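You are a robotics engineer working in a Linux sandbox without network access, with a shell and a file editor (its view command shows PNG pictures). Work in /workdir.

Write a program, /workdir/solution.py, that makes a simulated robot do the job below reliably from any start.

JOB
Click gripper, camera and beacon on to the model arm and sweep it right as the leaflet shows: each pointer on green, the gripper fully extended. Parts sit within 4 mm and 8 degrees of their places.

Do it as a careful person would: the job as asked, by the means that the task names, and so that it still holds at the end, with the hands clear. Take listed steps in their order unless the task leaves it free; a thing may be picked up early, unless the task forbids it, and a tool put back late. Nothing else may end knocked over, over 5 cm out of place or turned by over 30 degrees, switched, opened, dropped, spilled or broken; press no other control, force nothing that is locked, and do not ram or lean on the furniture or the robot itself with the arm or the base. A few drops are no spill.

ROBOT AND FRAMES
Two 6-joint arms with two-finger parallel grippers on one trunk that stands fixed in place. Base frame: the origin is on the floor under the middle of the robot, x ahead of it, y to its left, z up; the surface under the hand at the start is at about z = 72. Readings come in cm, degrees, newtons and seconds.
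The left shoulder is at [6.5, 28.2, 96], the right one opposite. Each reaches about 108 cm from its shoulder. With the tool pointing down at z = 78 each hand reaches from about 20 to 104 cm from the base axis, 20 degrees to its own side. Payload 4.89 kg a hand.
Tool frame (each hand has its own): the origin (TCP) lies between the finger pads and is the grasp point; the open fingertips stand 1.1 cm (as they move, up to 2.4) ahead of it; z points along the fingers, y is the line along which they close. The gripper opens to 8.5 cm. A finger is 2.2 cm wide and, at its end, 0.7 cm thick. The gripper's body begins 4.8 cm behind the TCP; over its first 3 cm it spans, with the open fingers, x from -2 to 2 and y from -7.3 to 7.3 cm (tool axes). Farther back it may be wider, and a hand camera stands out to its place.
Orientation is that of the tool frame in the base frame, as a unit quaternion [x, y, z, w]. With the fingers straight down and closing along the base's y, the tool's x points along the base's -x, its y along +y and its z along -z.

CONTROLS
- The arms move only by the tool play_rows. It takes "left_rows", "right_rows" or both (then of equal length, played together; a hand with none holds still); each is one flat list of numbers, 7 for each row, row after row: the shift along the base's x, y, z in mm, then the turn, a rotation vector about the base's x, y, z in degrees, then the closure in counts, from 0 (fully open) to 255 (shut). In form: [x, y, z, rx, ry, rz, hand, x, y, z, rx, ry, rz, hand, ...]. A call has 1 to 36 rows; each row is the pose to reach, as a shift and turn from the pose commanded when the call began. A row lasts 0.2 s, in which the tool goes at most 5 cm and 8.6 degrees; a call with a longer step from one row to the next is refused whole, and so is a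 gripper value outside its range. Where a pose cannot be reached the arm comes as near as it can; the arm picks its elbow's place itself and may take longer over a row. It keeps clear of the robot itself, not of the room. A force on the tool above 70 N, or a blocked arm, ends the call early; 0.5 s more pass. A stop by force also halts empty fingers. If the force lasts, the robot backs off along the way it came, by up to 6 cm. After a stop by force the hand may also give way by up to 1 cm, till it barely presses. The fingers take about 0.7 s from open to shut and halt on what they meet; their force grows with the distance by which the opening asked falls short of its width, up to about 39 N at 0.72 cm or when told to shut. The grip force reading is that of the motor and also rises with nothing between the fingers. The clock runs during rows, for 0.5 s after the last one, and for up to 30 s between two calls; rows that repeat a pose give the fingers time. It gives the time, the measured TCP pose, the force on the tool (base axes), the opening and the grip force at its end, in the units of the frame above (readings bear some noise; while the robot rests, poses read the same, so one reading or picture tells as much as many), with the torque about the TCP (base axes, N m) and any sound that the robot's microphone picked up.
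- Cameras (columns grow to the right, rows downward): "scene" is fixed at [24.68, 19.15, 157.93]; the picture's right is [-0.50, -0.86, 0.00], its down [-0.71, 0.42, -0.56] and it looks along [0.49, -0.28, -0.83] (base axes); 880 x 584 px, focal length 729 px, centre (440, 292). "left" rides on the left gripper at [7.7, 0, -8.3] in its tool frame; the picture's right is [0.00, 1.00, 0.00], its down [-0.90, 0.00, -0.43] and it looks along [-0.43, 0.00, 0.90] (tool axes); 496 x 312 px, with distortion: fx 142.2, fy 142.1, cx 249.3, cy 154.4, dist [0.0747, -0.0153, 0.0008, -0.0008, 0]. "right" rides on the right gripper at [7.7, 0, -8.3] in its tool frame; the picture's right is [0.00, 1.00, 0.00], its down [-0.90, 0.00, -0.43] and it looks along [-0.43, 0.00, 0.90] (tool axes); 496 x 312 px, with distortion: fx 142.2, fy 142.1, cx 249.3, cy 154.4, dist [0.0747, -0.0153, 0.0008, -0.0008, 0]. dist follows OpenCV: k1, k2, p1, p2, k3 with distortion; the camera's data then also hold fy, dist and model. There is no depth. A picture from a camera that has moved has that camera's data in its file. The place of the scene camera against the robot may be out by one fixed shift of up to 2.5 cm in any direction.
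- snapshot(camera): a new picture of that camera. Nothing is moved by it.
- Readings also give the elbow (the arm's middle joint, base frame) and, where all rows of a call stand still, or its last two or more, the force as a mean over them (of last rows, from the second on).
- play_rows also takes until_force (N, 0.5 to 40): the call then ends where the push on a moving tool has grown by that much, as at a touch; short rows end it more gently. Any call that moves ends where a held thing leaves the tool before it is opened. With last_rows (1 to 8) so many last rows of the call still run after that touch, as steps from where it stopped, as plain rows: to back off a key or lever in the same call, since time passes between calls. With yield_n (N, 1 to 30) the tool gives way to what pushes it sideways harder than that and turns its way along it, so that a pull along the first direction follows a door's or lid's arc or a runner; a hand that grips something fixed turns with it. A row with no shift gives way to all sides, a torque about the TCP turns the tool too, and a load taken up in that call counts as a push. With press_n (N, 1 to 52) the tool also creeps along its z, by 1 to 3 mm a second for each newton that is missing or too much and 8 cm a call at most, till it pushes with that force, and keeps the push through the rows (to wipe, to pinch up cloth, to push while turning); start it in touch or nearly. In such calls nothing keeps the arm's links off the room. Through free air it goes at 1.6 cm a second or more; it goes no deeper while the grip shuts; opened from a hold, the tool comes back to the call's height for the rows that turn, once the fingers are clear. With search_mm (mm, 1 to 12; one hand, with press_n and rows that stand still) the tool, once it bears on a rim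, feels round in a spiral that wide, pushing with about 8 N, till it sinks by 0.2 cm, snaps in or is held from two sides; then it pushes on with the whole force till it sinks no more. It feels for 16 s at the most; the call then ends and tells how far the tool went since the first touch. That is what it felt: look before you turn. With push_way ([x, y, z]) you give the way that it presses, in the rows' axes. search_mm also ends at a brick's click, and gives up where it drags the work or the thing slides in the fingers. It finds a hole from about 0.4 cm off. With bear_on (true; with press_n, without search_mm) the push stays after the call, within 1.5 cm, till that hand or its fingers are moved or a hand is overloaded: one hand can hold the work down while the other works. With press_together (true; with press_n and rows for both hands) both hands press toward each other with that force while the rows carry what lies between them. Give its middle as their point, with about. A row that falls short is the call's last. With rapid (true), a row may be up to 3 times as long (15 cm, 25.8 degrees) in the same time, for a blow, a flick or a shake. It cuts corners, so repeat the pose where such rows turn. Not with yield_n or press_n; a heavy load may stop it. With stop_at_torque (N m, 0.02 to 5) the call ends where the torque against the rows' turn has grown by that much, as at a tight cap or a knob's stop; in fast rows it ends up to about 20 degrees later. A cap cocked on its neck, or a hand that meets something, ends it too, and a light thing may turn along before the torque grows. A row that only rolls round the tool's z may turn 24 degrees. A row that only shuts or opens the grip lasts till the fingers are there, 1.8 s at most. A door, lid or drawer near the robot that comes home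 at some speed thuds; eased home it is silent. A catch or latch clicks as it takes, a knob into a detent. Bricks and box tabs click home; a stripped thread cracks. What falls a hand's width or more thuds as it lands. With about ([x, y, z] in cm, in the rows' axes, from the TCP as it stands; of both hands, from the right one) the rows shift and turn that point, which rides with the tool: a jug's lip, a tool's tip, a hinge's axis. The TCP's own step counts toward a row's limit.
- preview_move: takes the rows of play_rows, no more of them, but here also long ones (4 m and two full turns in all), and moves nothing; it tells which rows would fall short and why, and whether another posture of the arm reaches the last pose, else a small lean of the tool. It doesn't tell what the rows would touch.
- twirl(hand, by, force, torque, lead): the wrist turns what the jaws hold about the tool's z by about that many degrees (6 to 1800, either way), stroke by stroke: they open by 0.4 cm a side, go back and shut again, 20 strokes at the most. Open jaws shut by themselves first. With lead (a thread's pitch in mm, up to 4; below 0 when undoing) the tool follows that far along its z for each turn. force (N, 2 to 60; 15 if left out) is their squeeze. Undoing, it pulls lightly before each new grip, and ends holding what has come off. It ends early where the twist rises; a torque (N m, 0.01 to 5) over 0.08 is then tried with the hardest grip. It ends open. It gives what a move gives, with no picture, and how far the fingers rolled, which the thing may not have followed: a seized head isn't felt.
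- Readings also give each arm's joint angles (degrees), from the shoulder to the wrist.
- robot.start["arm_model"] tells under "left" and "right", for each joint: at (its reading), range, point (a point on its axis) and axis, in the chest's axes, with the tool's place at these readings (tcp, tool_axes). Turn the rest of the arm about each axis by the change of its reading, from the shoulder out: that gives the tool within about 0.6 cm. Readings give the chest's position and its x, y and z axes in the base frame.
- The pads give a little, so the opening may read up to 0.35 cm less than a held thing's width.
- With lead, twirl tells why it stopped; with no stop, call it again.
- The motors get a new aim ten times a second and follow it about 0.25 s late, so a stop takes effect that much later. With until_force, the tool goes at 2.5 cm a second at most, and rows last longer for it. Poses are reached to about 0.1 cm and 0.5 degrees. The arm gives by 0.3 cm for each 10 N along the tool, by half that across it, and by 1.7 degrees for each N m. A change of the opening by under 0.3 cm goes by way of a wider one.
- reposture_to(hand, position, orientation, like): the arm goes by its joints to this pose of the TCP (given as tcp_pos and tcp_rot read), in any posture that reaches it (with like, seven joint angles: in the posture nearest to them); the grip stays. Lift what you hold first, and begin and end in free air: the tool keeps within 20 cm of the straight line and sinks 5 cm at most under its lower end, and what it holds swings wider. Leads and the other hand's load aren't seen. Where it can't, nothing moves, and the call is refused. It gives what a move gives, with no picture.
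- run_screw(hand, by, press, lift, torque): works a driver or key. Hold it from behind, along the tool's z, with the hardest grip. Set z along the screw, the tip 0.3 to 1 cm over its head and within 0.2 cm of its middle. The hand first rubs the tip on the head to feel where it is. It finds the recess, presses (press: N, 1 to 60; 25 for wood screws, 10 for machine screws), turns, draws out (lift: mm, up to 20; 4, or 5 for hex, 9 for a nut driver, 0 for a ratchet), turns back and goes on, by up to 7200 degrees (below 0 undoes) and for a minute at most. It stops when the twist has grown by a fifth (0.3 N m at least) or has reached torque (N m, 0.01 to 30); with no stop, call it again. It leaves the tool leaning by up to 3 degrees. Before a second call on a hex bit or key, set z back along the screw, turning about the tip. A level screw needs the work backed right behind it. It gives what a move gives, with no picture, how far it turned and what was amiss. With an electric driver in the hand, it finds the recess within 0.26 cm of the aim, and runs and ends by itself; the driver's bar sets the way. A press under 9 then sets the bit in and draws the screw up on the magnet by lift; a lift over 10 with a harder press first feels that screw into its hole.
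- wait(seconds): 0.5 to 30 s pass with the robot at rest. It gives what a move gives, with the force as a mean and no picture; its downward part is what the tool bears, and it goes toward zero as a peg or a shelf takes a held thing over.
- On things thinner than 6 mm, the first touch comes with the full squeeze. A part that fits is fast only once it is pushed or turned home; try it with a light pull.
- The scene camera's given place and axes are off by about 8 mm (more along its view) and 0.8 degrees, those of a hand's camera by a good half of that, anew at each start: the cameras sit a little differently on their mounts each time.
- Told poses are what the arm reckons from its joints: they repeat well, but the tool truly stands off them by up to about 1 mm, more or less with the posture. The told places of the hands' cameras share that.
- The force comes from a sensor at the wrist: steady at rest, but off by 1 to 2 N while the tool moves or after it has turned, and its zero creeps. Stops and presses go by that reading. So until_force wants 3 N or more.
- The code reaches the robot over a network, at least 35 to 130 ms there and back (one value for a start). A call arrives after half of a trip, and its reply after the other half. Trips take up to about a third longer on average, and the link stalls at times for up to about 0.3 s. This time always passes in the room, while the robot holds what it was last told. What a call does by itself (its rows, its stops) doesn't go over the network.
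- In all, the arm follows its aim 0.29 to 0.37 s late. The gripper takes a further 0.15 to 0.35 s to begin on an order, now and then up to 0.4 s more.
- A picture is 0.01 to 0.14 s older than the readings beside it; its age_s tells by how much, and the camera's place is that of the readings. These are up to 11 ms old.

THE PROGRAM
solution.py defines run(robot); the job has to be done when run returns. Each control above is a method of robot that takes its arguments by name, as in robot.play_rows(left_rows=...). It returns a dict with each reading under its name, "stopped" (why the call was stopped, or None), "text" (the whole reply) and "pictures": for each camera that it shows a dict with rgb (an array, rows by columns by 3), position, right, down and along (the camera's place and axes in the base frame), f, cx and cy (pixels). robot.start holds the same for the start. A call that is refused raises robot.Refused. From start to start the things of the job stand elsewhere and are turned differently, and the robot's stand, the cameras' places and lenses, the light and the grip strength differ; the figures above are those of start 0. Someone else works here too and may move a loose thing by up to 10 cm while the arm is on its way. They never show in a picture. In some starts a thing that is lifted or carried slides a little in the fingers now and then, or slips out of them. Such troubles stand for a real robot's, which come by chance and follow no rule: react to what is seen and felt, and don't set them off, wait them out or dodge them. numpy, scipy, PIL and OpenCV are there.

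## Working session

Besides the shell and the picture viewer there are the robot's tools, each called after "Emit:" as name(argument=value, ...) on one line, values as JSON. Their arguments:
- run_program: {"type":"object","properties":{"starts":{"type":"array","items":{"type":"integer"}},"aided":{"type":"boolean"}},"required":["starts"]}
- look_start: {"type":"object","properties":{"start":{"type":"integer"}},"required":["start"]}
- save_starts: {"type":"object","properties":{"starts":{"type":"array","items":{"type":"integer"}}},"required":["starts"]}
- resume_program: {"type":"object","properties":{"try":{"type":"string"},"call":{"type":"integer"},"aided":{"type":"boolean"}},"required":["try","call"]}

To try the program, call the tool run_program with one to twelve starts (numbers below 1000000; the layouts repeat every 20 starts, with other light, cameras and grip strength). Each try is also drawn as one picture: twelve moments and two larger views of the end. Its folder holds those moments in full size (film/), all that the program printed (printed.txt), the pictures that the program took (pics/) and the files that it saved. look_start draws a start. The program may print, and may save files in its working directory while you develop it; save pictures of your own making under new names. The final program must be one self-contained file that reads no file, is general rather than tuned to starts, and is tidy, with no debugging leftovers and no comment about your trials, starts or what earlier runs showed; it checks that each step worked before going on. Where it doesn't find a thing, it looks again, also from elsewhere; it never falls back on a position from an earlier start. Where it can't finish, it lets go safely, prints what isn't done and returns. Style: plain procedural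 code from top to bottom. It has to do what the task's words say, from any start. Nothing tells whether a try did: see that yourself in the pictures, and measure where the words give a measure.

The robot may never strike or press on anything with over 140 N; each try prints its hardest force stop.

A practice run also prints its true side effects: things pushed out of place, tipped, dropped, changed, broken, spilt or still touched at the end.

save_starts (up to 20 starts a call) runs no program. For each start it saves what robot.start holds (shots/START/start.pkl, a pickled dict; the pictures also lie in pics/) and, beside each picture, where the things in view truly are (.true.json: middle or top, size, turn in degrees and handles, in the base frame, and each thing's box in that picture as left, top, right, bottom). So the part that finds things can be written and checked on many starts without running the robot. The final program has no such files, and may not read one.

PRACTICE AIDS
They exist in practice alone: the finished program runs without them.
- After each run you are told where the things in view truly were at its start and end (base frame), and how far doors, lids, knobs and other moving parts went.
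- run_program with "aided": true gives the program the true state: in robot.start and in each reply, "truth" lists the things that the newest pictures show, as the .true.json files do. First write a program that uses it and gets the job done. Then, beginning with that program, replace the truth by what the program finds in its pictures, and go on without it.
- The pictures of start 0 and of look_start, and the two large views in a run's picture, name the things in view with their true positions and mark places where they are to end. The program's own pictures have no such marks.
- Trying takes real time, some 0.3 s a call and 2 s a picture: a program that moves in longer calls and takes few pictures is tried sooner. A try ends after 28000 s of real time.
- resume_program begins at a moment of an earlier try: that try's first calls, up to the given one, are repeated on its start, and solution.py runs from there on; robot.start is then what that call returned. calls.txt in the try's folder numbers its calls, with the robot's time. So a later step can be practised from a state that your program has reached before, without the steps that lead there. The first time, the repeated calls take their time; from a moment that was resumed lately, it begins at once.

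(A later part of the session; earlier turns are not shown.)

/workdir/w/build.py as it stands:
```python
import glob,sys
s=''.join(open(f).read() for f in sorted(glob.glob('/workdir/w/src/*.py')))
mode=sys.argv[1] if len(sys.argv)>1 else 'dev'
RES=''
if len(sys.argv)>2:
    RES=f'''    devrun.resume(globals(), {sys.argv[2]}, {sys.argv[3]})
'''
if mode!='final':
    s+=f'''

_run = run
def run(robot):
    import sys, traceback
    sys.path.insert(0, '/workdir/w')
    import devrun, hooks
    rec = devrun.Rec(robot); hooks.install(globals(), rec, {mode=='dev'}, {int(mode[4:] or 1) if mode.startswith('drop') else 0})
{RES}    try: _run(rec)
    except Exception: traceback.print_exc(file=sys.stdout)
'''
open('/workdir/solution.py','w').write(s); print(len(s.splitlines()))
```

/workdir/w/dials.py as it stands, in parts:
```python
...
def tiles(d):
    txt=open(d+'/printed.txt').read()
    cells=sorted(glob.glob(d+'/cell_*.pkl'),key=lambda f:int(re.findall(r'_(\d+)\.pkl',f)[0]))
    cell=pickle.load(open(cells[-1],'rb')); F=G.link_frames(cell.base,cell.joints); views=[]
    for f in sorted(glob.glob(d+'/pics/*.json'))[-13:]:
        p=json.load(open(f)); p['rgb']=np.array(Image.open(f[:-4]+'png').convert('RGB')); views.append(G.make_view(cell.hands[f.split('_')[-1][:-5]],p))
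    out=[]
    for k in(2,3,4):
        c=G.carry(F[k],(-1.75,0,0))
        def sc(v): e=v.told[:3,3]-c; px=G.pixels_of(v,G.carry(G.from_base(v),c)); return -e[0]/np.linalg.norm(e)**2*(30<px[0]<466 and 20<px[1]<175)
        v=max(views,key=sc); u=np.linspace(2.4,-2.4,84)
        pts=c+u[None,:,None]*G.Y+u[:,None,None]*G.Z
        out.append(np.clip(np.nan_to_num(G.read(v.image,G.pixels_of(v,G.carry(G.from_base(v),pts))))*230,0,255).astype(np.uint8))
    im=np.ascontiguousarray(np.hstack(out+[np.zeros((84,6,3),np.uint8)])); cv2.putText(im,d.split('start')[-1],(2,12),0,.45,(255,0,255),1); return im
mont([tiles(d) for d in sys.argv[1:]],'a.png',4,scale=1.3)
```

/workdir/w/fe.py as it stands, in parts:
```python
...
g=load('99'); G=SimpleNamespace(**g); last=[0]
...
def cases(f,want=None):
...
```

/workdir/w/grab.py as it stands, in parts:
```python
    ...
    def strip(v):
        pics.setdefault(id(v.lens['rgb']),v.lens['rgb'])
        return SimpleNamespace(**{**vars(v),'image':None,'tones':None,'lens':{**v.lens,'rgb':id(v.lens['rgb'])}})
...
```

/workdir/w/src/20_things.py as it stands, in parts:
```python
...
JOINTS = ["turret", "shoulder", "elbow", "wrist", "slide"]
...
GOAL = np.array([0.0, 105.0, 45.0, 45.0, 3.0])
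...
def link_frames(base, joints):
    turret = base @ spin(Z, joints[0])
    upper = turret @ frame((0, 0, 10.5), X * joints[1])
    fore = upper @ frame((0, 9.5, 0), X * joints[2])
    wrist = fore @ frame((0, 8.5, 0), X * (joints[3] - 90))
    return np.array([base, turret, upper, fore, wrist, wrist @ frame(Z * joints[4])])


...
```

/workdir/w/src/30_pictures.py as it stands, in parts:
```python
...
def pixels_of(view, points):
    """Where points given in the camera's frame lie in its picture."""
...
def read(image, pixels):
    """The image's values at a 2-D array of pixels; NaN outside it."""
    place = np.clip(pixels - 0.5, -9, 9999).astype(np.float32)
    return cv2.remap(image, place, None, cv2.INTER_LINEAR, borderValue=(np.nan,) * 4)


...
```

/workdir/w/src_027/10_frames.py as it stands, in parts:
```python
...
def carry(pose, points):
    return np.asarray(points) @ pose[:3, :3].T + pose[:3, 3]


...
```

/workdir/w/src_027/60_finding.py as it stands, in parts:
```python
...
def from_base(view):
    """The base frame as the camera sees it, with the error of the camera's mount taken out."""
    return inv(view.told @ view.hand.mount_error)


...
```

View /workdir/w/a.png

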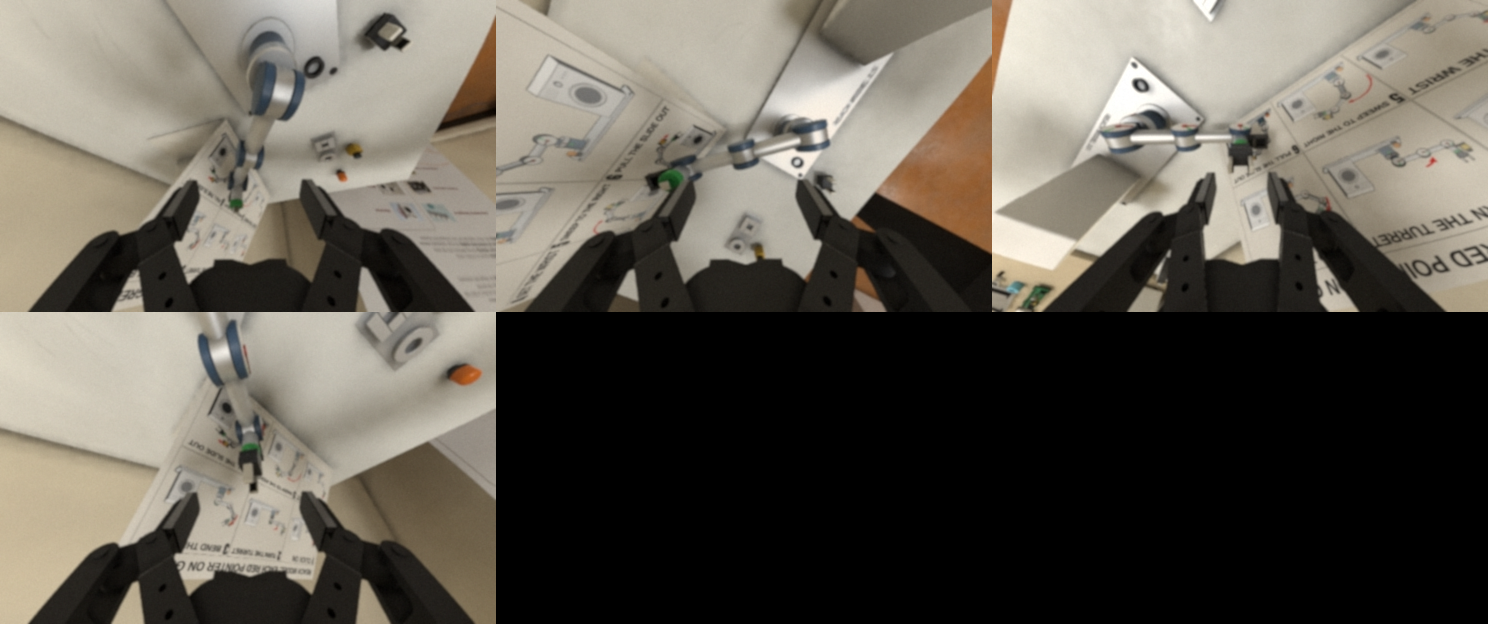

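```bash
cd /workdir/w; export OMP_NUM_THREADS=1; sed -i "s/cell=pickle.load(open(cells\[-1\],'rb'));/cell=SimpleNamespace(**pickle.load(open(cells[-1],'rb')));/; s/'a.png',4/'dials.png',4/" dials.py; python dials.py ../runs/026_start{42,43,46,48,49,52,53,55,57} ../runs/027_* ../runs/025_start{40,45,47,51,58} && echo ok
```

```text
ok
```

View /workdir/w/dials.png

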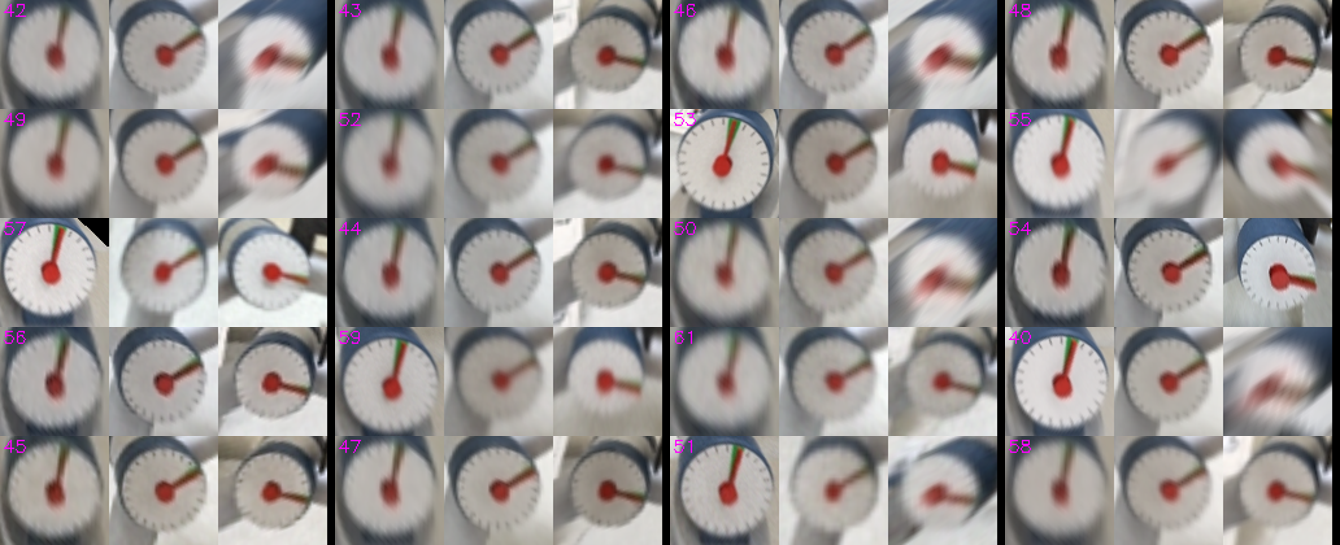

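```bash
cd /workdir/w; export OMP_NUM_THREADS=1; cat > wedge.py <<'E'
from fe import *
ang=np.arange(-180,180,.5); acc={}; n={}
for f in sorted(glob.glob('fits/19_*.pkl')+glob.glob('fits/23_*.pkl')):
    for c,cell,a in cases(f,lambda c:c.fn=='fit_model' and c.who=='look_at_model'):
        if not g['fit_model'](cell,*a): continue
        F=G.link_frames(cell.base,cell.joints)
        for v in a[0]:
            for k in(2,3,4):
                if abs(cell.joints[k-1]-G.GOAL[k-1])<25: continue
                e=G.carry(np.linalg.inv(F[k]),v.told[:3,3]); d=np.linalg.norm(e)
                if -e[0]/d<.55 or d>24: continue
                R=[0,0,4.27,3.88,3.51][k]/2; r=np.linspace(.68,.86,4)[:,None]*R
                for col,x,off in(('g',-1.72,-cell.joints[k-1]),('r',-1.8,0)):
                    t=np.radians(ang+off); p=G.carry(F[k],np.stack([0*r*t+x,r*np.cos(t),r*np.sin(t)],-1))
                    px=G.pixels_of(v,G.carry(G.from_base(v),p))
                    if px[...,1].max()>175: continue
                    im=G.read(v.image,px); s=((im[...,1]-im[...,0])/im.sum(-1)).mean(0)*(1 if col=='g' else -1)
                    if np.isfinite(s).all(): acc[k,col]=acc.get((k,col),0)+s-np.median(s); n[k,col]=n.get((k,col),0)+1
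for k in(2,3,4):
    o=[]
    for col in'gr':
        s=acc[k,col]; m=s>s.max()/2; o.append((ang[m].min(),ang[m].max(),(ang[m]*s[m]).sum()/s[m].sum()))
    print(G.JOINTS[k-1],'views',n[k,'g'],'green',np.round(o[0],1),'pointer',np.round(o[1],1),'goal',round(o[0][2]-o[1][2],1))
E
timeout 550 python wedge.py
```

```text
shoulder views 13 green [ 98.5 110.5 104.4] pointer [-5.5  5.  -0.2] goal 104.6
elbow views 19 green [39.  51.5 45.3] pointer [-8.   6.  -0.9] goal 46.2
wrist views 29 green [128.5 141.  134.7] pointer [85.5 95.  90.2] goal 44.5
```

```bash
cd /workdir/w; python build.py final; cd ..; python -m pyflakes solution.py 2>&1 | head; python - <<'E'
import ast,re
s=open('/workdir/solution.py').read(); t=ast.parse(s)
defs=[n.name for n in t.body if isinstance(n,(ast.FunctionDef,ast.ClassDef))]+[x.id for n in t.body if isinstance(n,ast.Assign) for x in ast.walk(n.targets[0]) if isinstance(x,ast.Name)]+[a.asname or a.name for n in t.body if isinstance(n,(ast.Import,ast.ImportFrom)) for a in n.names]
print('unused:',[d for d in defs if len(re.findall(r'\b'+d+r'\b',s))<2])
for f in ast.walk(t):
    if isinstance(f,ast.FunctionDef):
        st={x.id for x in ast.walk(f) if isinstance(x,ast.Name) and isinstance(x.ctx,ast.Store)}|{a.arg for a in f.args.args}; ld={x.id for x in ast.walk(f) if isinstance(x,ast.Name) and isinstance(x.ctx,ast.Load)}
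        if st-ld-{'_'}: print(f.name,st-ld-{'_'})
print('longest',max(map(len,s.splitlines())),'over 130:',sum(len(l)>130 for l in s.splitlines()))
print([l.strip() for l in s.splitlines() if re.search(r'\bopen\(|truth|pickle|print\(|TODO|debug|trial|start \d',l)])
E
grep -n "^ *#" solution.py | cut -c1-170; tail -45 solution.py
```

```text
1591
python3.13: No module named pyflakes
unused: ['run']
longest 134 over 130: 2
['print("Stopped:", trouble)', 'print("Done.")', 'print("Not done:", "; ".join(undone(cell)))']
21:# ---------------------------------------------------------------- frames and solids
137:# ---------------------------------------------------------------- the model arm, its parts and the robot's hand
150:# The solids of base, turret, upper arm, forearm, wrist and slide, each in its link's frame.
162:# Coloured spots by which the model is first found: colour, link, place.
165:# Joint k carries link k + 1.
167:# The joints as the model comes packed, where they uncover the table under its arm, and with the pointers on green.
172:# How far a joint is led in one row, and how far past its goal, since hand and arm give a little.
177:# A part's frame lies in its foot. It is pinched between two heights (band) of faces so wide (face), with the pads
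178:# set off sideways by one of its shifts and no lower than its floor; widths gives its width for each roll of the
179:# hand. It goes on to its seat by depth, and fits there again after each turn by symmetry.
197:# The leaflet leans back from its lower edge, which lies along y.
199:# The hand's widest opening, how much wider than a thing it opens, and from how far it closes in on it.
201:# Fingers that stay this high over a part's foot clear its seat and the block in which it may stand.
245:# ---------------------------------------------------------------- pictures
247:# Colours as they look beside the table's white.
251:# From RGB to a damped brightness and two colour differences.
253:# The range of hue and the least saturation by which a colour is told.
255:# Shares of an outline that match, from a thing that is barely made out to one that is found for certain.
257:# A map of the ground within the robot's reach.
352:# ---------------------------------------------------------------- the robot's reach and clearance
464:# ---------------------------------------------------------------- moving
608:# ---------------------------------------------------------------- finding things in pictures
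874:# ---------------------------------------------------------------- looking about
876:# From where the left hand looks over the table: x, y and how far it leans forward. The right hand mirrors them.
1029:# ---------------------------------------------------------------- choosing grasps
1032:# The middle of the open table beside the model, in its base's frame.
1233:# ---------------------------------------------------------------- clicking parts on
1492:# ---------------------------------------------------------------- setting joints
1547:# ---------------------------------------------------------------- the job
# ---------------------------------------------------------------- the job

def inspect(cell):
    """Measures every joint and every seated part anew."""
    for name in list(cell.seated):
        views = look(cell, carry(seat_of(cell, name), Z * 1.5), 17, 2)
        check_seat(cell, name, look_at_model(cell, views))
    look_at_model(cell, count=4)


def undone(cell):
    return ([f"the {name} is not clicked on" for name in PARTS if not is_on(cell, name)]
            + [f"the {joint} is not set" for joint in LEAFLET_ORDER if not joint_is_set(cell, joint)])


def work(cell):
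    """Clicks the parts on and sets the joints. A part that comes off on the way is put back before the next joint."""
    take_stock(cell)
    order = part_order(cell)
    for joint in LEAFLET_ORDER:
        for name in order:
            if not is_on(cell, name):
                click_on(cell, name)
        set_joint(cell, joint)
    inspect(cell)


def clear_hands(cell):
    for hand in cell.hands.values():
        put_away(cell, hand)
        park(cell, hand)


def run(robot):
    cell = begin(robot)
    for _ in range(3):
        for stage in (work, clear_hands):
            try:
                stage(cell)
            except (Stuck, robot.Refused) as trouble:
                print("Stopped:", trouble)
        if not undone(cell):
            print("Done.")
            return
    print("Not done:", "; ".join(undone(cell)))
```

Emit:
run_program(starts=[200,201,202,203,204,205,206,207,208,209])

```text
start 200: the program ran to its end; ended at 676 s after 262 calls; force stops 0; side effects: none; picture: runs/028_start200/film.png
truly, at the start (base frame, cm): beacon middle [61.7, 14.3, 73.9], turned -30.0 degrees; model gripper middle [62.5, 3.1, 74.2], turned -49.0 degrees; model camera middle [77.6, 5.2, 73.9], turned 107.0 degrees; turret middle [72.5, -13.7, 81.0], turned to -45.0 degrees (shut -45.0, open 0.0); slide middle [85.2, -1.0, 86.9], slid to -0.0 (shut 0.0, open 3.0); wrist middle [85.8, -0.4, 84.7], turned to 90.0 degrees (shut -30.0, open 90.0); upper arm middle [77.8, -8.4, 82.5], turned to -90.0 degrees (shut -90.0, open 45.0); forearm middle [84.0, -2.2, 82.5], turned to -0.0 degrees (shut 0.0, open 110.0); parts block middle [74.6, 2.9, 72.6], turned -75.0 degrees; arm leaflet middle [96.9, 9.8, 85.3], turned -75.0 degrees
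truly, at the end (base frame, cm): beacon middle [67.7, -9.2, 75.1], turned 145.0 degrees; model gripper middle [72.4, -33.4, 92.9], turned 0.0 degrees; model camera middle [72.4, -28.4, 97.5], turned 180.0 degrees; wrist middle [72.4, -26.1, 95.9], turned to 45.7 degrees (shut -30.0, open 90.0); slide middle [72.4, -30.9, 93.7], slid to 3.0 (shut 0.0, open 3.0); forearm middle [72.4, -22.3, 95.0], turned to 44.4 degrees (shut 0.0, open 110.0); upper arm middle [72.5, -15.8, 89.7], turned to 16.3 degrees (shut -90.0, open 45.0); turret middle [72.5, -13.7, 81.0], turned to -0.4 degrees (shut -45.0, open 0.0)
truly, parts that move: turret turns from -45 (shut) to 0 (open) degrees: -45 at the start, -45 to 0 on the way, -0.4 at the end; slide slides from 0 (shut) to 30 (open) mm: -0 at the start, -0 to 30 on the way, 30 at the end; wrist turns from -30 (shut) to 90 (open) degrees: 90 at the start, 45.7 to 90 on the way, 45.7 at the end; upper arm turns from -90 (shut) to 45 (open) degrees: -90 at the start, -90 to 16.3 on the way, 16.3 at the end; forearm turns from 0 (shut) to 110 (open) degrees: -0 at the start, -0 to 45.9 on the way, 44.4 at the end
Done.

start 201: the program ran to its end; ended at 734 s after 287 calls; force stops 0; side effects: none; picture: runs/028_start201/film.png
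truly, at the start (base frame, cm): beacon middle [76.1, 21.6, 73.9], turned 85.0 degrees; model gripper middle [63.3, 12.9, 74.2], turned 27.0 degrees; model camera middle [71.2, 26.0, 73.9], turned -16.0 degrees; turret middle [67.5, 1.3, 81.0], turned to -45.0 degrees (shut -45.0, open 0.0); slide middle [80.2, 14.0, 86.9], slid to -0.0 (shut 0.0, open 3.0); upper arm middle [72.8, 6.6, 82.5], turned to -90.0 degrees (shut -90.0, open 45.0); wrist middle [80.8, 14.6, 84.7], turned to 90.0 degrees (shut -30.0, open 90.0); parts block middle [63.5, 27.3, 72.6], turned -90.0 degrees; forearm middle [79.0, 12.8, 82.5], turned to -0.0 degrees (shut 0.0, open 110.0); arm leaflet middle [96.2, 21.8, 85.3], turned -104.0 degrees
truly, at the end (base frame, cm): beacon middle [62.7, 5.8, 75.1], turned 144.0 degrees; model gripper middle [67.3, -18.5, 93.3], turned 179.0 degrees; model camera middle [67.4, -13.3, 97.7], turned -1.0 degrees; slide middle [67.3, -15.9, 93.9], slid to 3.0 (shut 0.0, open 3.0); wrist middle [67.4, -11.1, 96.0], turned to 43.3 degrees (shut -30.0, open 90.0); forearm middle [67.4, -7.3, 94.9], turned to 44.9 degrees (shut 0.0, open 110.0); parts block middle [63.5, 27.3, 72.6], turned -90.0 degrees; upper arm middle [67.5, -0.8, 89.7], turned to 16.1 degrees (shut -90.0, open 45.0); turret middle [67.5, 1.3, 81.0], turned to -0.5 degrees (shut -45.0, open 0.0)
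truly, parts that move: turret turns from -45 (shut) to 0 (open) degrees: -45 at the start, -45 to 0 on the way, -0.5 at the end; slide slides from 0 (shut) to 30 (open) mm: -0 at the start, -0 to 30 on the way, 30 at the end; upper arm turns from -90 (shut) to 45 (open) degrees: -90 at the start, -90 to 16.1 on the way, 16.1 at the end; wrist turns from -30 (shut) to 90 (open) degrees: 90 at the start, 43.3 to 90 on the way, 43.3 at the end; forearm turns from 0 (shut) to 110 (open) degrees: -0 at the start, -0 to 45.8 on the way, 44.9 at the end
Done.

start 202: the program ran to its end; ended at 610 s after 257 calls; force stops 0; side effects: none; picture: runs/028_start202/film.png
truly, at the start (base frame, cm): beacon middle [76.1, 17.7, 73.9], turned -165.0 degrees; model gripper middle [83.4, 10.4, 74.2], turned 97.0 degrees; model camera middle [64.8, 10.6, 73.9], turned 53.0 degrees; turret middle [77.5, -3.7, 81.0], turned to -45.0 degrees (shut -45.0, open 0.0); parts block middle [62.7, 17.1, 72.6], turned -87.0 degrees; upper arm middle [82.8, 1.6, 82.5], turned to -90.0 degrees (shut -90.0, open 45.0); slide middle [90.2, 9.0, 86.9], slid to -0.0 (shut 0.0, open 3.0); wrist middle [90.8, 9.6, 84.7], turned to 90.0 degrees (shut -30.0, open 90.0)
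truly, at the end (base frame, cm): beacon middle [72.7, 0.8, 75.1], turned 107.0 degrees; model gripper middle [77.4, -23.3, 92.9], turned 180.0 degrees; model camera middle [77.5, -18.3, 97.5], turned 180.0 degrees; slide middle [77.4, -20.8, 93.7], slid to 3.0 (shut 0.0, open 3.0); wrist middle [77.5, -16.1, 95.9], turned to 45.7 degrees (shut -30.0, open 90.0); forearm middle [77.5, -12.2, 95.0], turned to 45.0 degrees (shut 0.0, open 110.0); parts block middle [62.7, 17.1, 72.6], turned -87.0 degrees; upper arm middle [77.5, -5.7, 89.7], turned to 15.8 degrees (shut -90.0, open 45.0)
truly, parts that move: turret turns from -45 (shut) to 0 (open) degrees: -45 at the start, -45 to -0 on the way, -0.2 at the end; upper arm turns from -90 (shut) to 45 (open) degrees: -90 at the start, -90 to 15.8 on the way, 15.8 at the end; slide slides from 0 (shut) to 30 (open) mm: -0 at the start, -0 to 30 on the way, 30 at the end; wrist turns from -30 (shut) to 90 (open) degrees: 90 at the start, 45.7 to 90 on the way, 45.7 at the end; forearm turns from 0 (shut) to 110 (open) degrees: -0 at the start, -0 to 46.4 on the way, 45 at the end
Done.

start 203: the program ran to its end; ended at 632 s after 256 calls; force stops 0; side effects: none; picture: runs/028_start203/film.png
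truly, at the start (base frame, cm): beacon middle [77.3, 15.2, 73.9], turned -132.0 degrees; model gripper middle [62.9, -0.3, 74.2], turned 5.0 degrees; model camera middle [74.3, 10.2, 73.9], turned -150.0 degrees; turret middle [72.5, -13.7, 81.0], turned to -45.0 degrees (shut -45.0, open 0.0); upper arm middle [77.8, -8.4, 82.5], turned to -90.0 degrees (shut -90.0, open 45.0); parts block middle [68.5, 12.3, 72.6], turned -90.0 degrees; arm leaflet middle [96.6, 10.7, 85.3], turned -73.0 degrees; slide middle [85.2, -1.0, 86.9], slid to -0.0 (shut 0.0, open 3.0); forearm middle [84.0, -2.2, 82.5], turned to -0.0 degrees (shut 0.0, open 110.0); wrist middle [85.8, -0.4, 84.7], turned to 90.0 degrees (shut -30.0, open 90.0)
truly, at the end (base frame, cm): beacon middle [67.7, -9.2, 75.1], turned -161.0 degrees; model gripper middle [72.5, -33.1, 93.1], turned 0.0 degrees; model camera middle [72.5, -28.1, 97.7], turned 0.0 degrees; wrist middle [72.5, -25.9, 96.1], turned to 46.5 degrees (shut -30.0, open 90.0); slide middle [72.5, -30.6, 93.9], slid to 3.0 (shut 0.0, open 3.0); forearm middle [72.5, -22.1, 95.1], turned to 44.7 degrees (shut 0.0, open 110.0); upper arm middle [72.5, -15.7, 89.8], turned to 15.1 degrees (shut -90.0, open 45.0); turret middle [72.5, -13.7, 81.0], turned to -0.0 degrees (shut -45.0, open 0.0); parts block middle [68.5, 12.3, 72.6], turned -90.0 degrees
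truly, parts that move: turret turns from -45 (shut) to 0 (open) degrees: -45 at the start, -45 to 0 on the way, -0 at the end; upper arm turns from -90 (shut) to 45 (open) degrees: -90 at the start, -90 to 15.1 on the way, 15.1 at the end; slide slides from 0 (shut) to 30 (open) mm: -0 at the start, -0 to 30 on the way, 30 at the end; forearm turns from 0 (shut) to 110 (open) degrees: -0 at the start, -0 to 46.2 on the way, 44.7 at the end; wrist turns from -30 (shut) to 90 (open) degrees: 90 at the start, 46.5 to 90 on the way, 46.5 at the end
Done.

start 204: the program ran to its end; ended at 678 s after 268 calls; force stops 0; side effects: none; picture: runs/028_start204/film.png
truly, at the start (base frame, cm): beacon middle [70.3, 19.6, 74.1], turned -115.0 degrees; model gripper middle [68.7, -0.7, 74.2], turned 49.0 degrees; model camera middle [75.0, 7.4, 73.9], turned -88.0 degrees; turret middle [72.5, -13.7, 81.0], turned to -45.0 degrees (shut -45.0, open 0.0); parts block middle [69.0, 16.9, 72.6], turned -115.0 degrees; upper arm middle [77.8, -8.4, 82.5], turned to -90.0 degrees (shut -90.0, open 45.0); slide middle [85.2, -1.0, 86.9], slid to -0.0 (shut 0.0, open 3.0); wrist middle [85.8, -0.4, 84.7], turned to 90.0 degrees (shut -30.0, open 90.0); forearm middle [84.0, -2.2, 82.5], turned to -0.0 degrees (shut 0.0, open 110.0); arm leaflet middle [98.9, 11.0, 85.3], turned -73.0 degrees
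truly, at the end (base frame, cm): beacon middle [67.7, -9.2, 75.1], turned -35.0 degrees; model gripper middle [72.4, -33.4, 93.1], turned 180.0 degrees; model camera middle [72.4, -28.3, 97.6], turned 0.0 degrees; wrist middle [72.4, -26.1, 95.9], turned to 44.1 degrees (shut -30.0, open 90.0); slide middle [72.4, -30.9, 93.8], slid to 3.0 (shut 0.0, open 3.0); forearm middle [72.4, -22.3, 94.9], turned to 44.8 degrees (shut 0.0, open 110.0); upper arm middle [72.5, -15.8, 89.7], turned to 16.2 degrees (shut -90.0, open 45.0); turret middle [72.5, -13.7, 81.0], turned to -0.4 degrees (shut -45.0, open 0.0); parts block middle [69.0, 16.9, 72.6], turned -115.0 degrees
truly, parts that move: turret turns from -45 (shut) to 0 (open) degrees: -45 at the start, -45 to 0 on the way, -0.4 at the end; upper arm turns from -90 (shut) to 45 (open) degrees: -90 at the start, -90 to 16.2 on the way, 16.2 at the end; slide slides from 0 (shut) to 30 (open) mm: -0 at the start, -0 to 30 on the way, 30 at the end; wrist turns from -30 (shut) to 90 (open) degrees: 90 at the start, 44.1 to 90 on the way, 44.1 at the end; forearm turns from 0 (shut) to 110 (open) degrees: -0 at the start, -0 to 46.2 on the way, 44.8 at the end
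Done.

start 205: the program ran to its end; ended at 3048 s after 1313 calls; force stops 0; side effects: none; picture: runs/028_start205/film.png
truly, at the start (base frame, cm): beacon middle [66.3, 26.3, 73.9], turned 91.0 degrees; model gripper middle [61.1, -4.0, 74.2], turned 44.0 degrees; model camera middle [75.2, 7.9, 73.9], turned -95.0 degrees; turret middle [77.5, -3.7, 81.0], turned to -45.0 degrees (shut -45.0, open 0.0); parts block middle [73.5, 22.3, 72.6], turned -90.0 degrees; slide middle [90.2, 9.0, 86.9], slid to -0.0 (shut 0.0, open 3.0); upper arm middle [82.8, 1.6, 82.5], turned to -90.0 degrees (shut -90.0, open 45.0); wrist middle [90.8, 9.6, 84.7], turned to 90.0 degrees (shut -30.0, open 90.0); forearm middle [89.0, 7.8, 82.5], turned to -0.0 degrees (shut 0.0, open 110.0); arm leaflet middle [105.1, 26.2, 85.3], turned -91.0 degrees
truly, at the end (base frame, cm): beacon middle [72.7, 0.8, 75.1], turned 179.0 degrees; model gripper middle [77.5, -23.4, 93.6], turned 0.0 degrees; model camera middle [77.5, -18.2, 97.9], turned 180.0 degrees; slide middle [77.5, -20.9, 94.2], slid to 3.0 (shut 0.0, open 3.0); wrist middle [77.5, -16.0, 96.1], turned to 43.5 degrees (shut -30.0, open 90.0); forearm middle [77.5, -12.2, 95.1], turned to 44.0 degrees (shut 0.0, open 110.0); upper arm middle [77.5, -5.8, 89.7], turned to 15.9 degrees (shut -90.0, open 45.0)
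truly, parts that move: turret turns from -45 (shut) to 0 (open) degrees: -45 at the start, -45 to 0 on the way, -0.1 at the end; slide slides from 0 (shut) to 30 (open) mm: -0 at the start, -0 to 30 on the way, 30 at the end; upper arm turns from -90 (shut) to 45 (open) degrees: -90 at the start, -90 to 15.9 on the way, 15.9 at the end; wrist turns from -30 (shut) to 90 (open) degrees: 90 at the start, 43 to 90 on the way, 43.5 at the end; forearm turns from 0 (shut) to 110 (open) degrees: -0 at the start, -0 to 46.6 on the way, 44 at the end
Done.

start 206: the program ran to its end; ended at 600 s after 256 calls; force stops 0; side effects: none; picture: runs/028_start206/film.png
truly, at the start (base frame, cm): beacon middle [91.8, 21.6, 73.9], turned 26.0 degrees; model gripper middle [65.5, 7.8, 74.2], turned -165.0 degrees; model camera middle [72.5, 26.4, 73.9], turned 145.0 degrees; turret middle [77.5, -3.7, 81.0], turned to -45.0 degrees (shut -45.0, open 0.0); upper arm middle [82.8, 1.6, 82.5], turned to -90.0 degrees (shut -90.0, open 45.0); parts block middle [68.5, 26.8, 72.6], turned -103.0 degrees; slide middle [90.2, 9.0, 86.9], slid to -0.0 (shut 0.0, open 3.0); forearm middle [89.0, 7.8, 82.5], turned to -0.0 degrees (shut 0.0, open 110.0)
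truly, at the end (base frame, cm): beacon middle [72.7, 0.8, 75.1], turned 85.0 degrees; model gripper middle [77.4, -23.4, 92.9], turned 180.0 degrees; model camera middle [77.4, -18.4, 97.5], turned 180.0 degrees; slide middle [77.4, -20.9, 93.6], slid to 3.0 (shut 0.0, open 3.0); wrist middle [77.4, -16.2, 95.8], turned to 44.9 degrees (shut -30.0, open 90.0); forearm middle [77.4, -12.3, 94.9], turned to 45.2 degrees (shut 0.0, open 110.0); parts block middle [68.5, 26.8, 72.6], turned -103.0 degrees; upper arm middle [77.5, -5.8, 89.7], turned to 16.2 degrees (shut -90.0, open 45.0)
truly, parts that move: turret turns from -45 (shut) to 0 (open) degrees: -45 at the start, -45 to 0 on the way, -0.4 at the end; upper arm turns from -90 (shut) to 45 (open) degrees: -90 at the start, -90 to 16.2 on the way, 16.2 at the end; slide slides from 0 (shut) to 30 (open) mm: -0 at the start, -0 to 30 on the way, 30 at the end; forearm turns from 0 (shut) to 110 (open) degrees: -0 at the start, -0 to 46.3 on the way, 45.2 at the end; wrist turns from -30 (shut) to 90 (open) degrees: 90 at the start, 44.9 to 90 on the way, 44.9 at the end
Done.

start 207: the program ran to its end; ended at 709 s after 284 calls; force stops 0; side effects: none; picture: runs/028_start207/film.png
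truly, at the start (base frame, cm): beacon middle [78.6, 12.3, 73.9], turned 128.0 degrees; model gripper middle [71.3, -8.6, 74.2], turned -149.0 degrees; model camera middle [67.8, 8.5, 73.9], turned 66.0 degrees; turret middle [67.5, -18.7, 81.0], turned to -45.0 degrees (shut -45.0, open 0.0); upper arm middle [72.8, -13.4, 82.5], turned to -90.0 degrees (shut -90.0, open 45.0); slide middle [80.2, -6.0, 86.9], slid to -0.0 (shut 0.0, open 3.0); forearm middle [79.0, -7.2, 82.5], turned to -0.0 degrees (shut 0.0, open 110.0); wrist middle [80.8, -5.4, 84.7], turned to 90.0 degrees (shut -30.0, open 90.0); parts block middle [63.5, 7.3, 72.6], turned -90.0 degrees
truly, at the end (base frame, cm): beacon middle [62.7, -14.2, 75.1], turned 96.0 degrees; model gripper middle [67.5, -38.5, 92.7], turned 0.0 degrees; model camera middle [67.5, -33.5, 97.3], turned 0.0 degrees; wrist middle [67.5, -31.3, 95.7], turned to 44.2 degrees (shut -30.0, open 90.0); forearm middle [67.5, -27.5, 94.8], turned to 45.6 degrees (shut 0.0, open 110.0); slide middle [67.5, -36.0, 93.5], slid to 3.0 (shut 0.0, open 3.0); upper arm middle [67.5, -20.9, 89.7], turned to 16.6 degrees (shut -90.0, open 45.0); turret middle [67.5, -18.7, 81.0], turned to -0.1 degrees (shut -45.0, open 0.0); parts block middle [63.5, 7.3, 72.6], turned -90.0 degrees
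truly, parts that move: turret turns from -45 (shut) to 0 (open) degrees: -45 at the start, -45 to 0 on the way, -0.1 at the end; upper arm turns from -90 (shut) to 45 (open) degrees: -90 at the start, -90 to 16.6 on the way, 16.6 at the end; slide slides from 0 (shut) to 30 (open) mm: -0 at the start, -0 to 30 on the way, 30 at the end; forearm turns from 0 (shut) to 110 (open) degrees: -0 at the start, -0 to 46.4 on the way, 45.6 at the end; wrist turns from -30 (shut) to 90 (open) degrees: 90 at the start, 44.2 to 90 on the way, 44.2 at the end
Done.

start 208: the program ran to its end; ended at 594 s after 253 calls; force stops 0; side effects: none; picture: runs/028_start208/film.png
truly, at the start (base frame, cm): beacon middle [66.6, 30.2, 73.9], turned 115.0 degrees; model gripper middle [60.1, -3.5, 74.2], turned -148.0 degrees; model camera middle [63.3, 18.7, 73.9], turned 44.0 degrees; turret middle [72.5, -8.7, 81.0], turned to -45.0 degrees (shut -45.0, open 0.0); upper arm middle [77.8, -3.4, 82.5], turned to -90.0 degrees (shut -90.0, open 45.0); parts block middle [68.5, 17.3, 72.6], turned -90.0 degrees; slide middle [85.2, 4.0, 86.9], slid to -0.0 (shut 0.0, open 3.0); forearm middle [84.0, 2.8, 82.5], turned to -0.0 degrees (shut 0.0, open 110.0); wrist middle [85.8, 4.6, 84.7], turned to 90.0 degrees (shut -30.0, open 90.0)
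truly, at the end (base frame, cm): beacon middle [67.7, -4.2, 75.1], turned 25.0 degrees; model gripper middle [72.5, -28.5, 92.8], turned -180.0 degrees; model camera middle [72.5, -23.5, 97.4], turned -180.0 degrees; wrist middle [72.5, -21.3, 95.7], turned to 44.6 degrees (shut -30.0, open 90.0); slide middle [72.5, -26.0, 93.5], slid to 3.0 (shut 0.0, open 3.0); forearm middle [72.5, -17.5, 94.8], turned to 45.1 degrees (shut 0.0, open 110.0); upper arm middle [72.5, -10.9, 89.7], turned to 16.8 degrees (shut -90.0, open 45.0); turret middle [72.5, -8.7, 81.0], turned to 0.0 degrees (shut -45.0, open 0.0); parts block middle [68.5, 17.3, 72.6], turned -90.0 degrees
truly, parts that move: turret turns from -45 (shut) to 0 (open) degrees: -45 at the start, -45 to 0 on the way, 0 at the end; upper arm turns from -90 (shut) to 45 (open) degrees: -90 at the start, -90 to 16.8 on the way, 16.8 at the end; slide slides from 0 (shut) to 30 (open) mm: -0 at the start, -0 to 30 on the way, 30 at the end; forearm turns from 0 (shut) to 110 (open) degrees: -0 at the start, -0 to 46.3 on the way, 45.1 at the end; wrist turns from -30 (shut) to 90 (open) degrees: 90 at the start, 44.6 to 90 on the way, 44.6 at the end
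Done.

start 209: the program ran to its end; ended at 679 s after 269 calls; force stops 0; side effects: none; picture: runs/028_start209/film.png
truly, at the start (base frame, cm): beacon middle [84.1, 8.8, 73.9], turned 59.0 degrees; model gripper middle [62.8, 1.7, 74.2], turned -14.0 degrees; model camera middle [75.1, 7.7, 73.9], turned 153.0 degrees; turret middle [72.5, -13.7, 81.0], turned to -45.0 degrees (shut -45.0, open 0.0); upper arm middle [77.8, -8.4, 82.5], turned to -90.0 degrees (shut -90.0, open 45.0); parts block middle [68.5, 12.3, 72.6], turned -90.0 degrees; slide middle [85.2, -1.0, 86.9], slid to -0.0 (shut 0.0, open 3.0); forearm middle [84.0, -2.2, 82.5], turned to -0.0 degrees (shut 0.0, open 110.0); wrist middle [85.8, -0.4, 84.7], turned to 90.0 degrees (shut -30.0, open 90.0)
truly, at the end (base frame, cm): beacon middle [67.7, -9.2, 75.1], turned -114.0 degrees; model gripper middle [72.3, -33.4, 92.9], turned 0.0 degrees; model camera middle [72.4, -28.4, 97.5], turned -1.0 degrees; wrist middle [72.4, -26.1, 95.9], turned to 45.5 degrees (shut -30.0, open 90.0); slide middle [72.4, -30.9, 93.7], slid to 3.0 (shut 0.0, open 3.0); forearm middle [72.4, -22.3, 95.0], turned to 44.8 degrees (shut 0.0, open 110.0); upper arm middle [72.5, -15.8, 89.7], turned to 16.1 degrees (shut -90.0, open 45.0); turret middle [72.5, -13.7, 81.0], turned to -0.5 degrees (shut -45.0, open 0.0); parts block middle [68.5, 12.3, 72.6], turned -90.0 degrees
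truly, parts that move: turret turns from -45 (shut) to 0 (open) degrees: -45 at the start, -45 to -0.1 on the way, -0.5 at the end; upper arm turns from -90 (shut) to 45 (open) degrees: -90 at the start, -90 to 16.1 on the way, 16.1 at the end; slide slides from 0 (shut) to 30 (open) mm: -0 at the start, -0 to 30 on the way, 30 at the end; forearm turns from 0 (shut) to 110 (open) degrees: -0 at the start, -0 to 46.6 on the way, 44.8 at the end; wrist turns from -30 (shut) to 90 (open) degrees: 90 at the start, 45.5 to 90 on the way, 45.5 at the end
Done.
```

```bash
cd /workdir/runs/028_start205; ls | head; head -c 900 calls.txt; echo; wc calls.txt; cat printed.txt; ls pics | wc -l
```

```text
calls.txt
film
film.png
pics
printed.txt
solution.py
1 2.5 s play_rows
2 5.2 s play_rows
3 5.2 s snapshot
4 7.7 s play_rows
5 7.8 s snapshot
6 10.3 s play_rows
7 10.3 s snapshot
8 13.0 s play_rows
9 13.1 s snapshot
10 15.4 s play_rows
11 15.4 s snapshot
12 18.1 s play_rows
13 18.2 s snapshot
14 20.7 s play_rows
15 20.8 s snapshot
16 23.2 s play_rows
17 23.3 s snapshot
18 31.7 s play_rows
19 31.8 s snapshot
20 37.3 s play_rows
21 37.3 s snapshot
22 40.4 s play_rows
23 40.5 s snapshot
24 46.4 s play_rows
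25 49.4 s play_rows
26 49.5 s snapshot
27 55.5 s play_rows
28 55.5 s snapshot
29 61.6 s play_rows
30 63.0 s play_rows
31 63.1 s snapshot
32 71.5 s play_rows
33 71.5 s snapshot
34 76.6 s play_rows
35 76.7 s snapshot
36 81.6 s play_rows
37 81.6 s snapshot
38 84.4 s play_rows
39 87.7 s play_rows
40 87.8 s snapshot
41 90.8 s play_rows
42 90.9 s snapshot
43 92.8 s play_rows
44 95.2 s play_rows
45 100.5 s play_rows
46 107.2 s play_rows
47 108.1 s 
 1313  5252 29532 calls.txt
Done.
762
```

View /workdir/runs/028_start205/film.png

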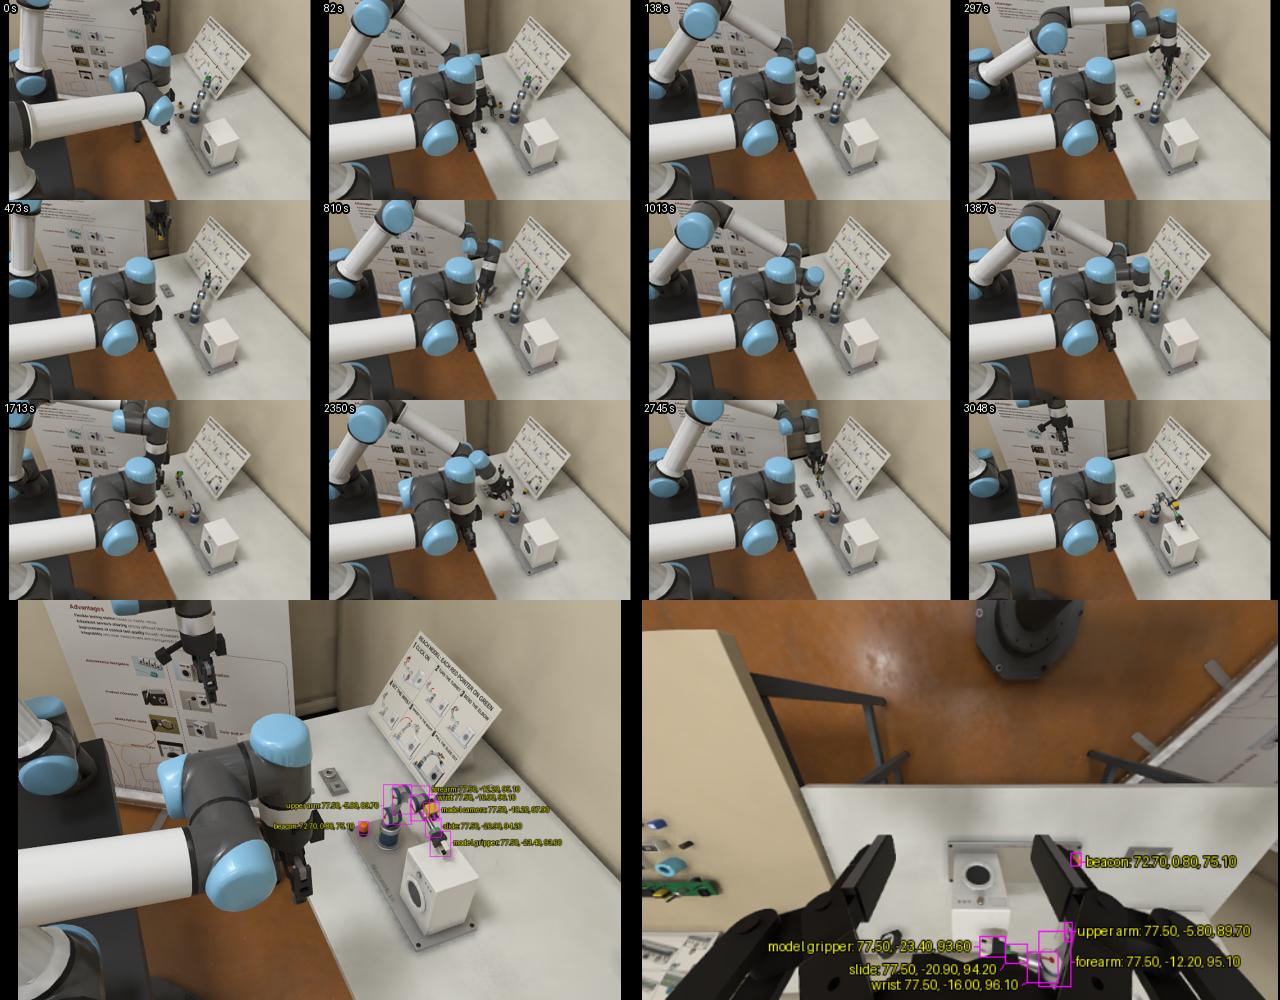

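```bash
cd /workdir; ls runs/028_start205 runs/028_start205/film; cat runs/028_start205/printed.txt | head -50; ls runs/028_start205/pics | wc -l; head -120 runs/028_start205/calls.txt
```

```text
runs/028_start205:
calls.txt
film
film.png
pics
printed.txt
solution.py

runs/028_start205/film:
00_0s.png
01_82s.png
02_138s.png
03_297s.png
04_473s.png
05_810s.png
06_1013s.png
07_1387s.png
08_1713s.png
09_2350s.png
10_2745s.png
11_3048s.png
Done.
762
1 2.5 s play_rows
2 5.2 s play_rows
3 5.2 s snapshot
4 7.7 s play_rows
5 7.8 s snapshot
6 10.3 s play_rows
7 10.3 s snapshot
8 13.0 s play_rows
9 13.1 s snapshot
10 15.4 s play_rows
11 15.4 s snapshot
12 18.1 s play_rows
13 18.2 s snapshot
14 20.7 s play_rows
15 20.8 s snapshot
16 23.2 s play_rows
17 23.3 s snapshot
18 31.7 s play_rows
19 31.8 s snapshot
20 37.3 s play_rows
21 37.3 s snapshot
22 40.4 s play_rows
23 40.5 s snapshot
24 46.4 s play_rows
25 49.4 s play_rows
26 49.5 s snapshot
27 55.5 s play_rows
28 55.5 s snapshot
29 61.6 s play_rows
30 63.0 s play_rows
31 63.1 s snapshot
32 71.5 s play_rows
33 71.5 s snapshot
34 76.6 s play_rows
35 76.7 s snapshot
36 81.6 s play_rows
37 81.6 s snapshot
38 84.4 s play_rows
39 87.7 s play_rows
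40 87.8 s snapshot
41 90.8 s play_rows
42 90.9 s snapshot
43 92.8 s play_rows
44 95.2 s play_rows
45 100.5 s play_rows
46 107.2 s play_rows
47 108.1 s play_rows
48 108.2 s snapshot
49 114.5 s play_rows
50 116.8 s play_rows
51 116.8 s snapshot
52 123.0 s play_rows
53 124.1 s play_rows
54 124.1 s snapshot
55 126.9 s play_rows
56 126.9 s snapshot
57 130.6 s play_rows
58 130.7 s snapshot
59 134.9 s play_rows
60 134.9 s snapshot
61 137.8 s play_rows
62 137.9 s snapshot
63 143.0 s play_rows
64 143.0 s snapshot
65 148.6 s play_rows
66 148.7 s snapshot
67 153.4 s play_rows
68 153.4 s snapshot
69 158.7 s play_rows
70 158.7 s snapshot
71 164.7 s play_rows
72 166.6 s play_rows
73 166.7 s snapshot
74 170.2 s play_rows
75 170.2 s snapshot
76 176.1 s play_rows
77 177.0 s play_rows
78 177.0 s snapshot
79 181.2 s play_rows
80 181.2 s snapshot
81 186.2 s play_rows
82 186.2 s snapshot
83 188.7 s play_rows
84 188.8 s snapshot
85 191.2 s play_rows
86 191.3 s snapshot
87 194.0 s play_rows
88 194.1 s snapshot
89 196.4 s play_rows
90 196.4 s snapshot
91 199.1 s play_rows
92 199.2 s snapshot
93 201.7 s play_rows
94 201.7 s snapshot
95 204.2 s play_rows
96 204.3 s snapshot
97 212.1 s play_rows
98 212.1 s snapshot
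99 217.9 s play_rows
100 217.9 s snapshot
101 223.5 s play_rows
102 223.6 s snapshot
103 228.9 s play_rows
104 234.8 s play_rows
105 237.1 s play_rows
106 237.1 s snapshot
107 240.0 s play_rows
108 240.1 s snapshot
109 242.0 s play_rows
110 244.4 s play_rows
111 250.5 s play_rows
112 252.3 s play_rows
113 252.4 s snapshot
114 255.9 s play_rows
115 257.8 s play_rows
116 260.0 s play_rows
117 261.7 s play_rows
118 261.8 s snapshot
119 267.8 s play_rows
120 268.9 s play_rows
```

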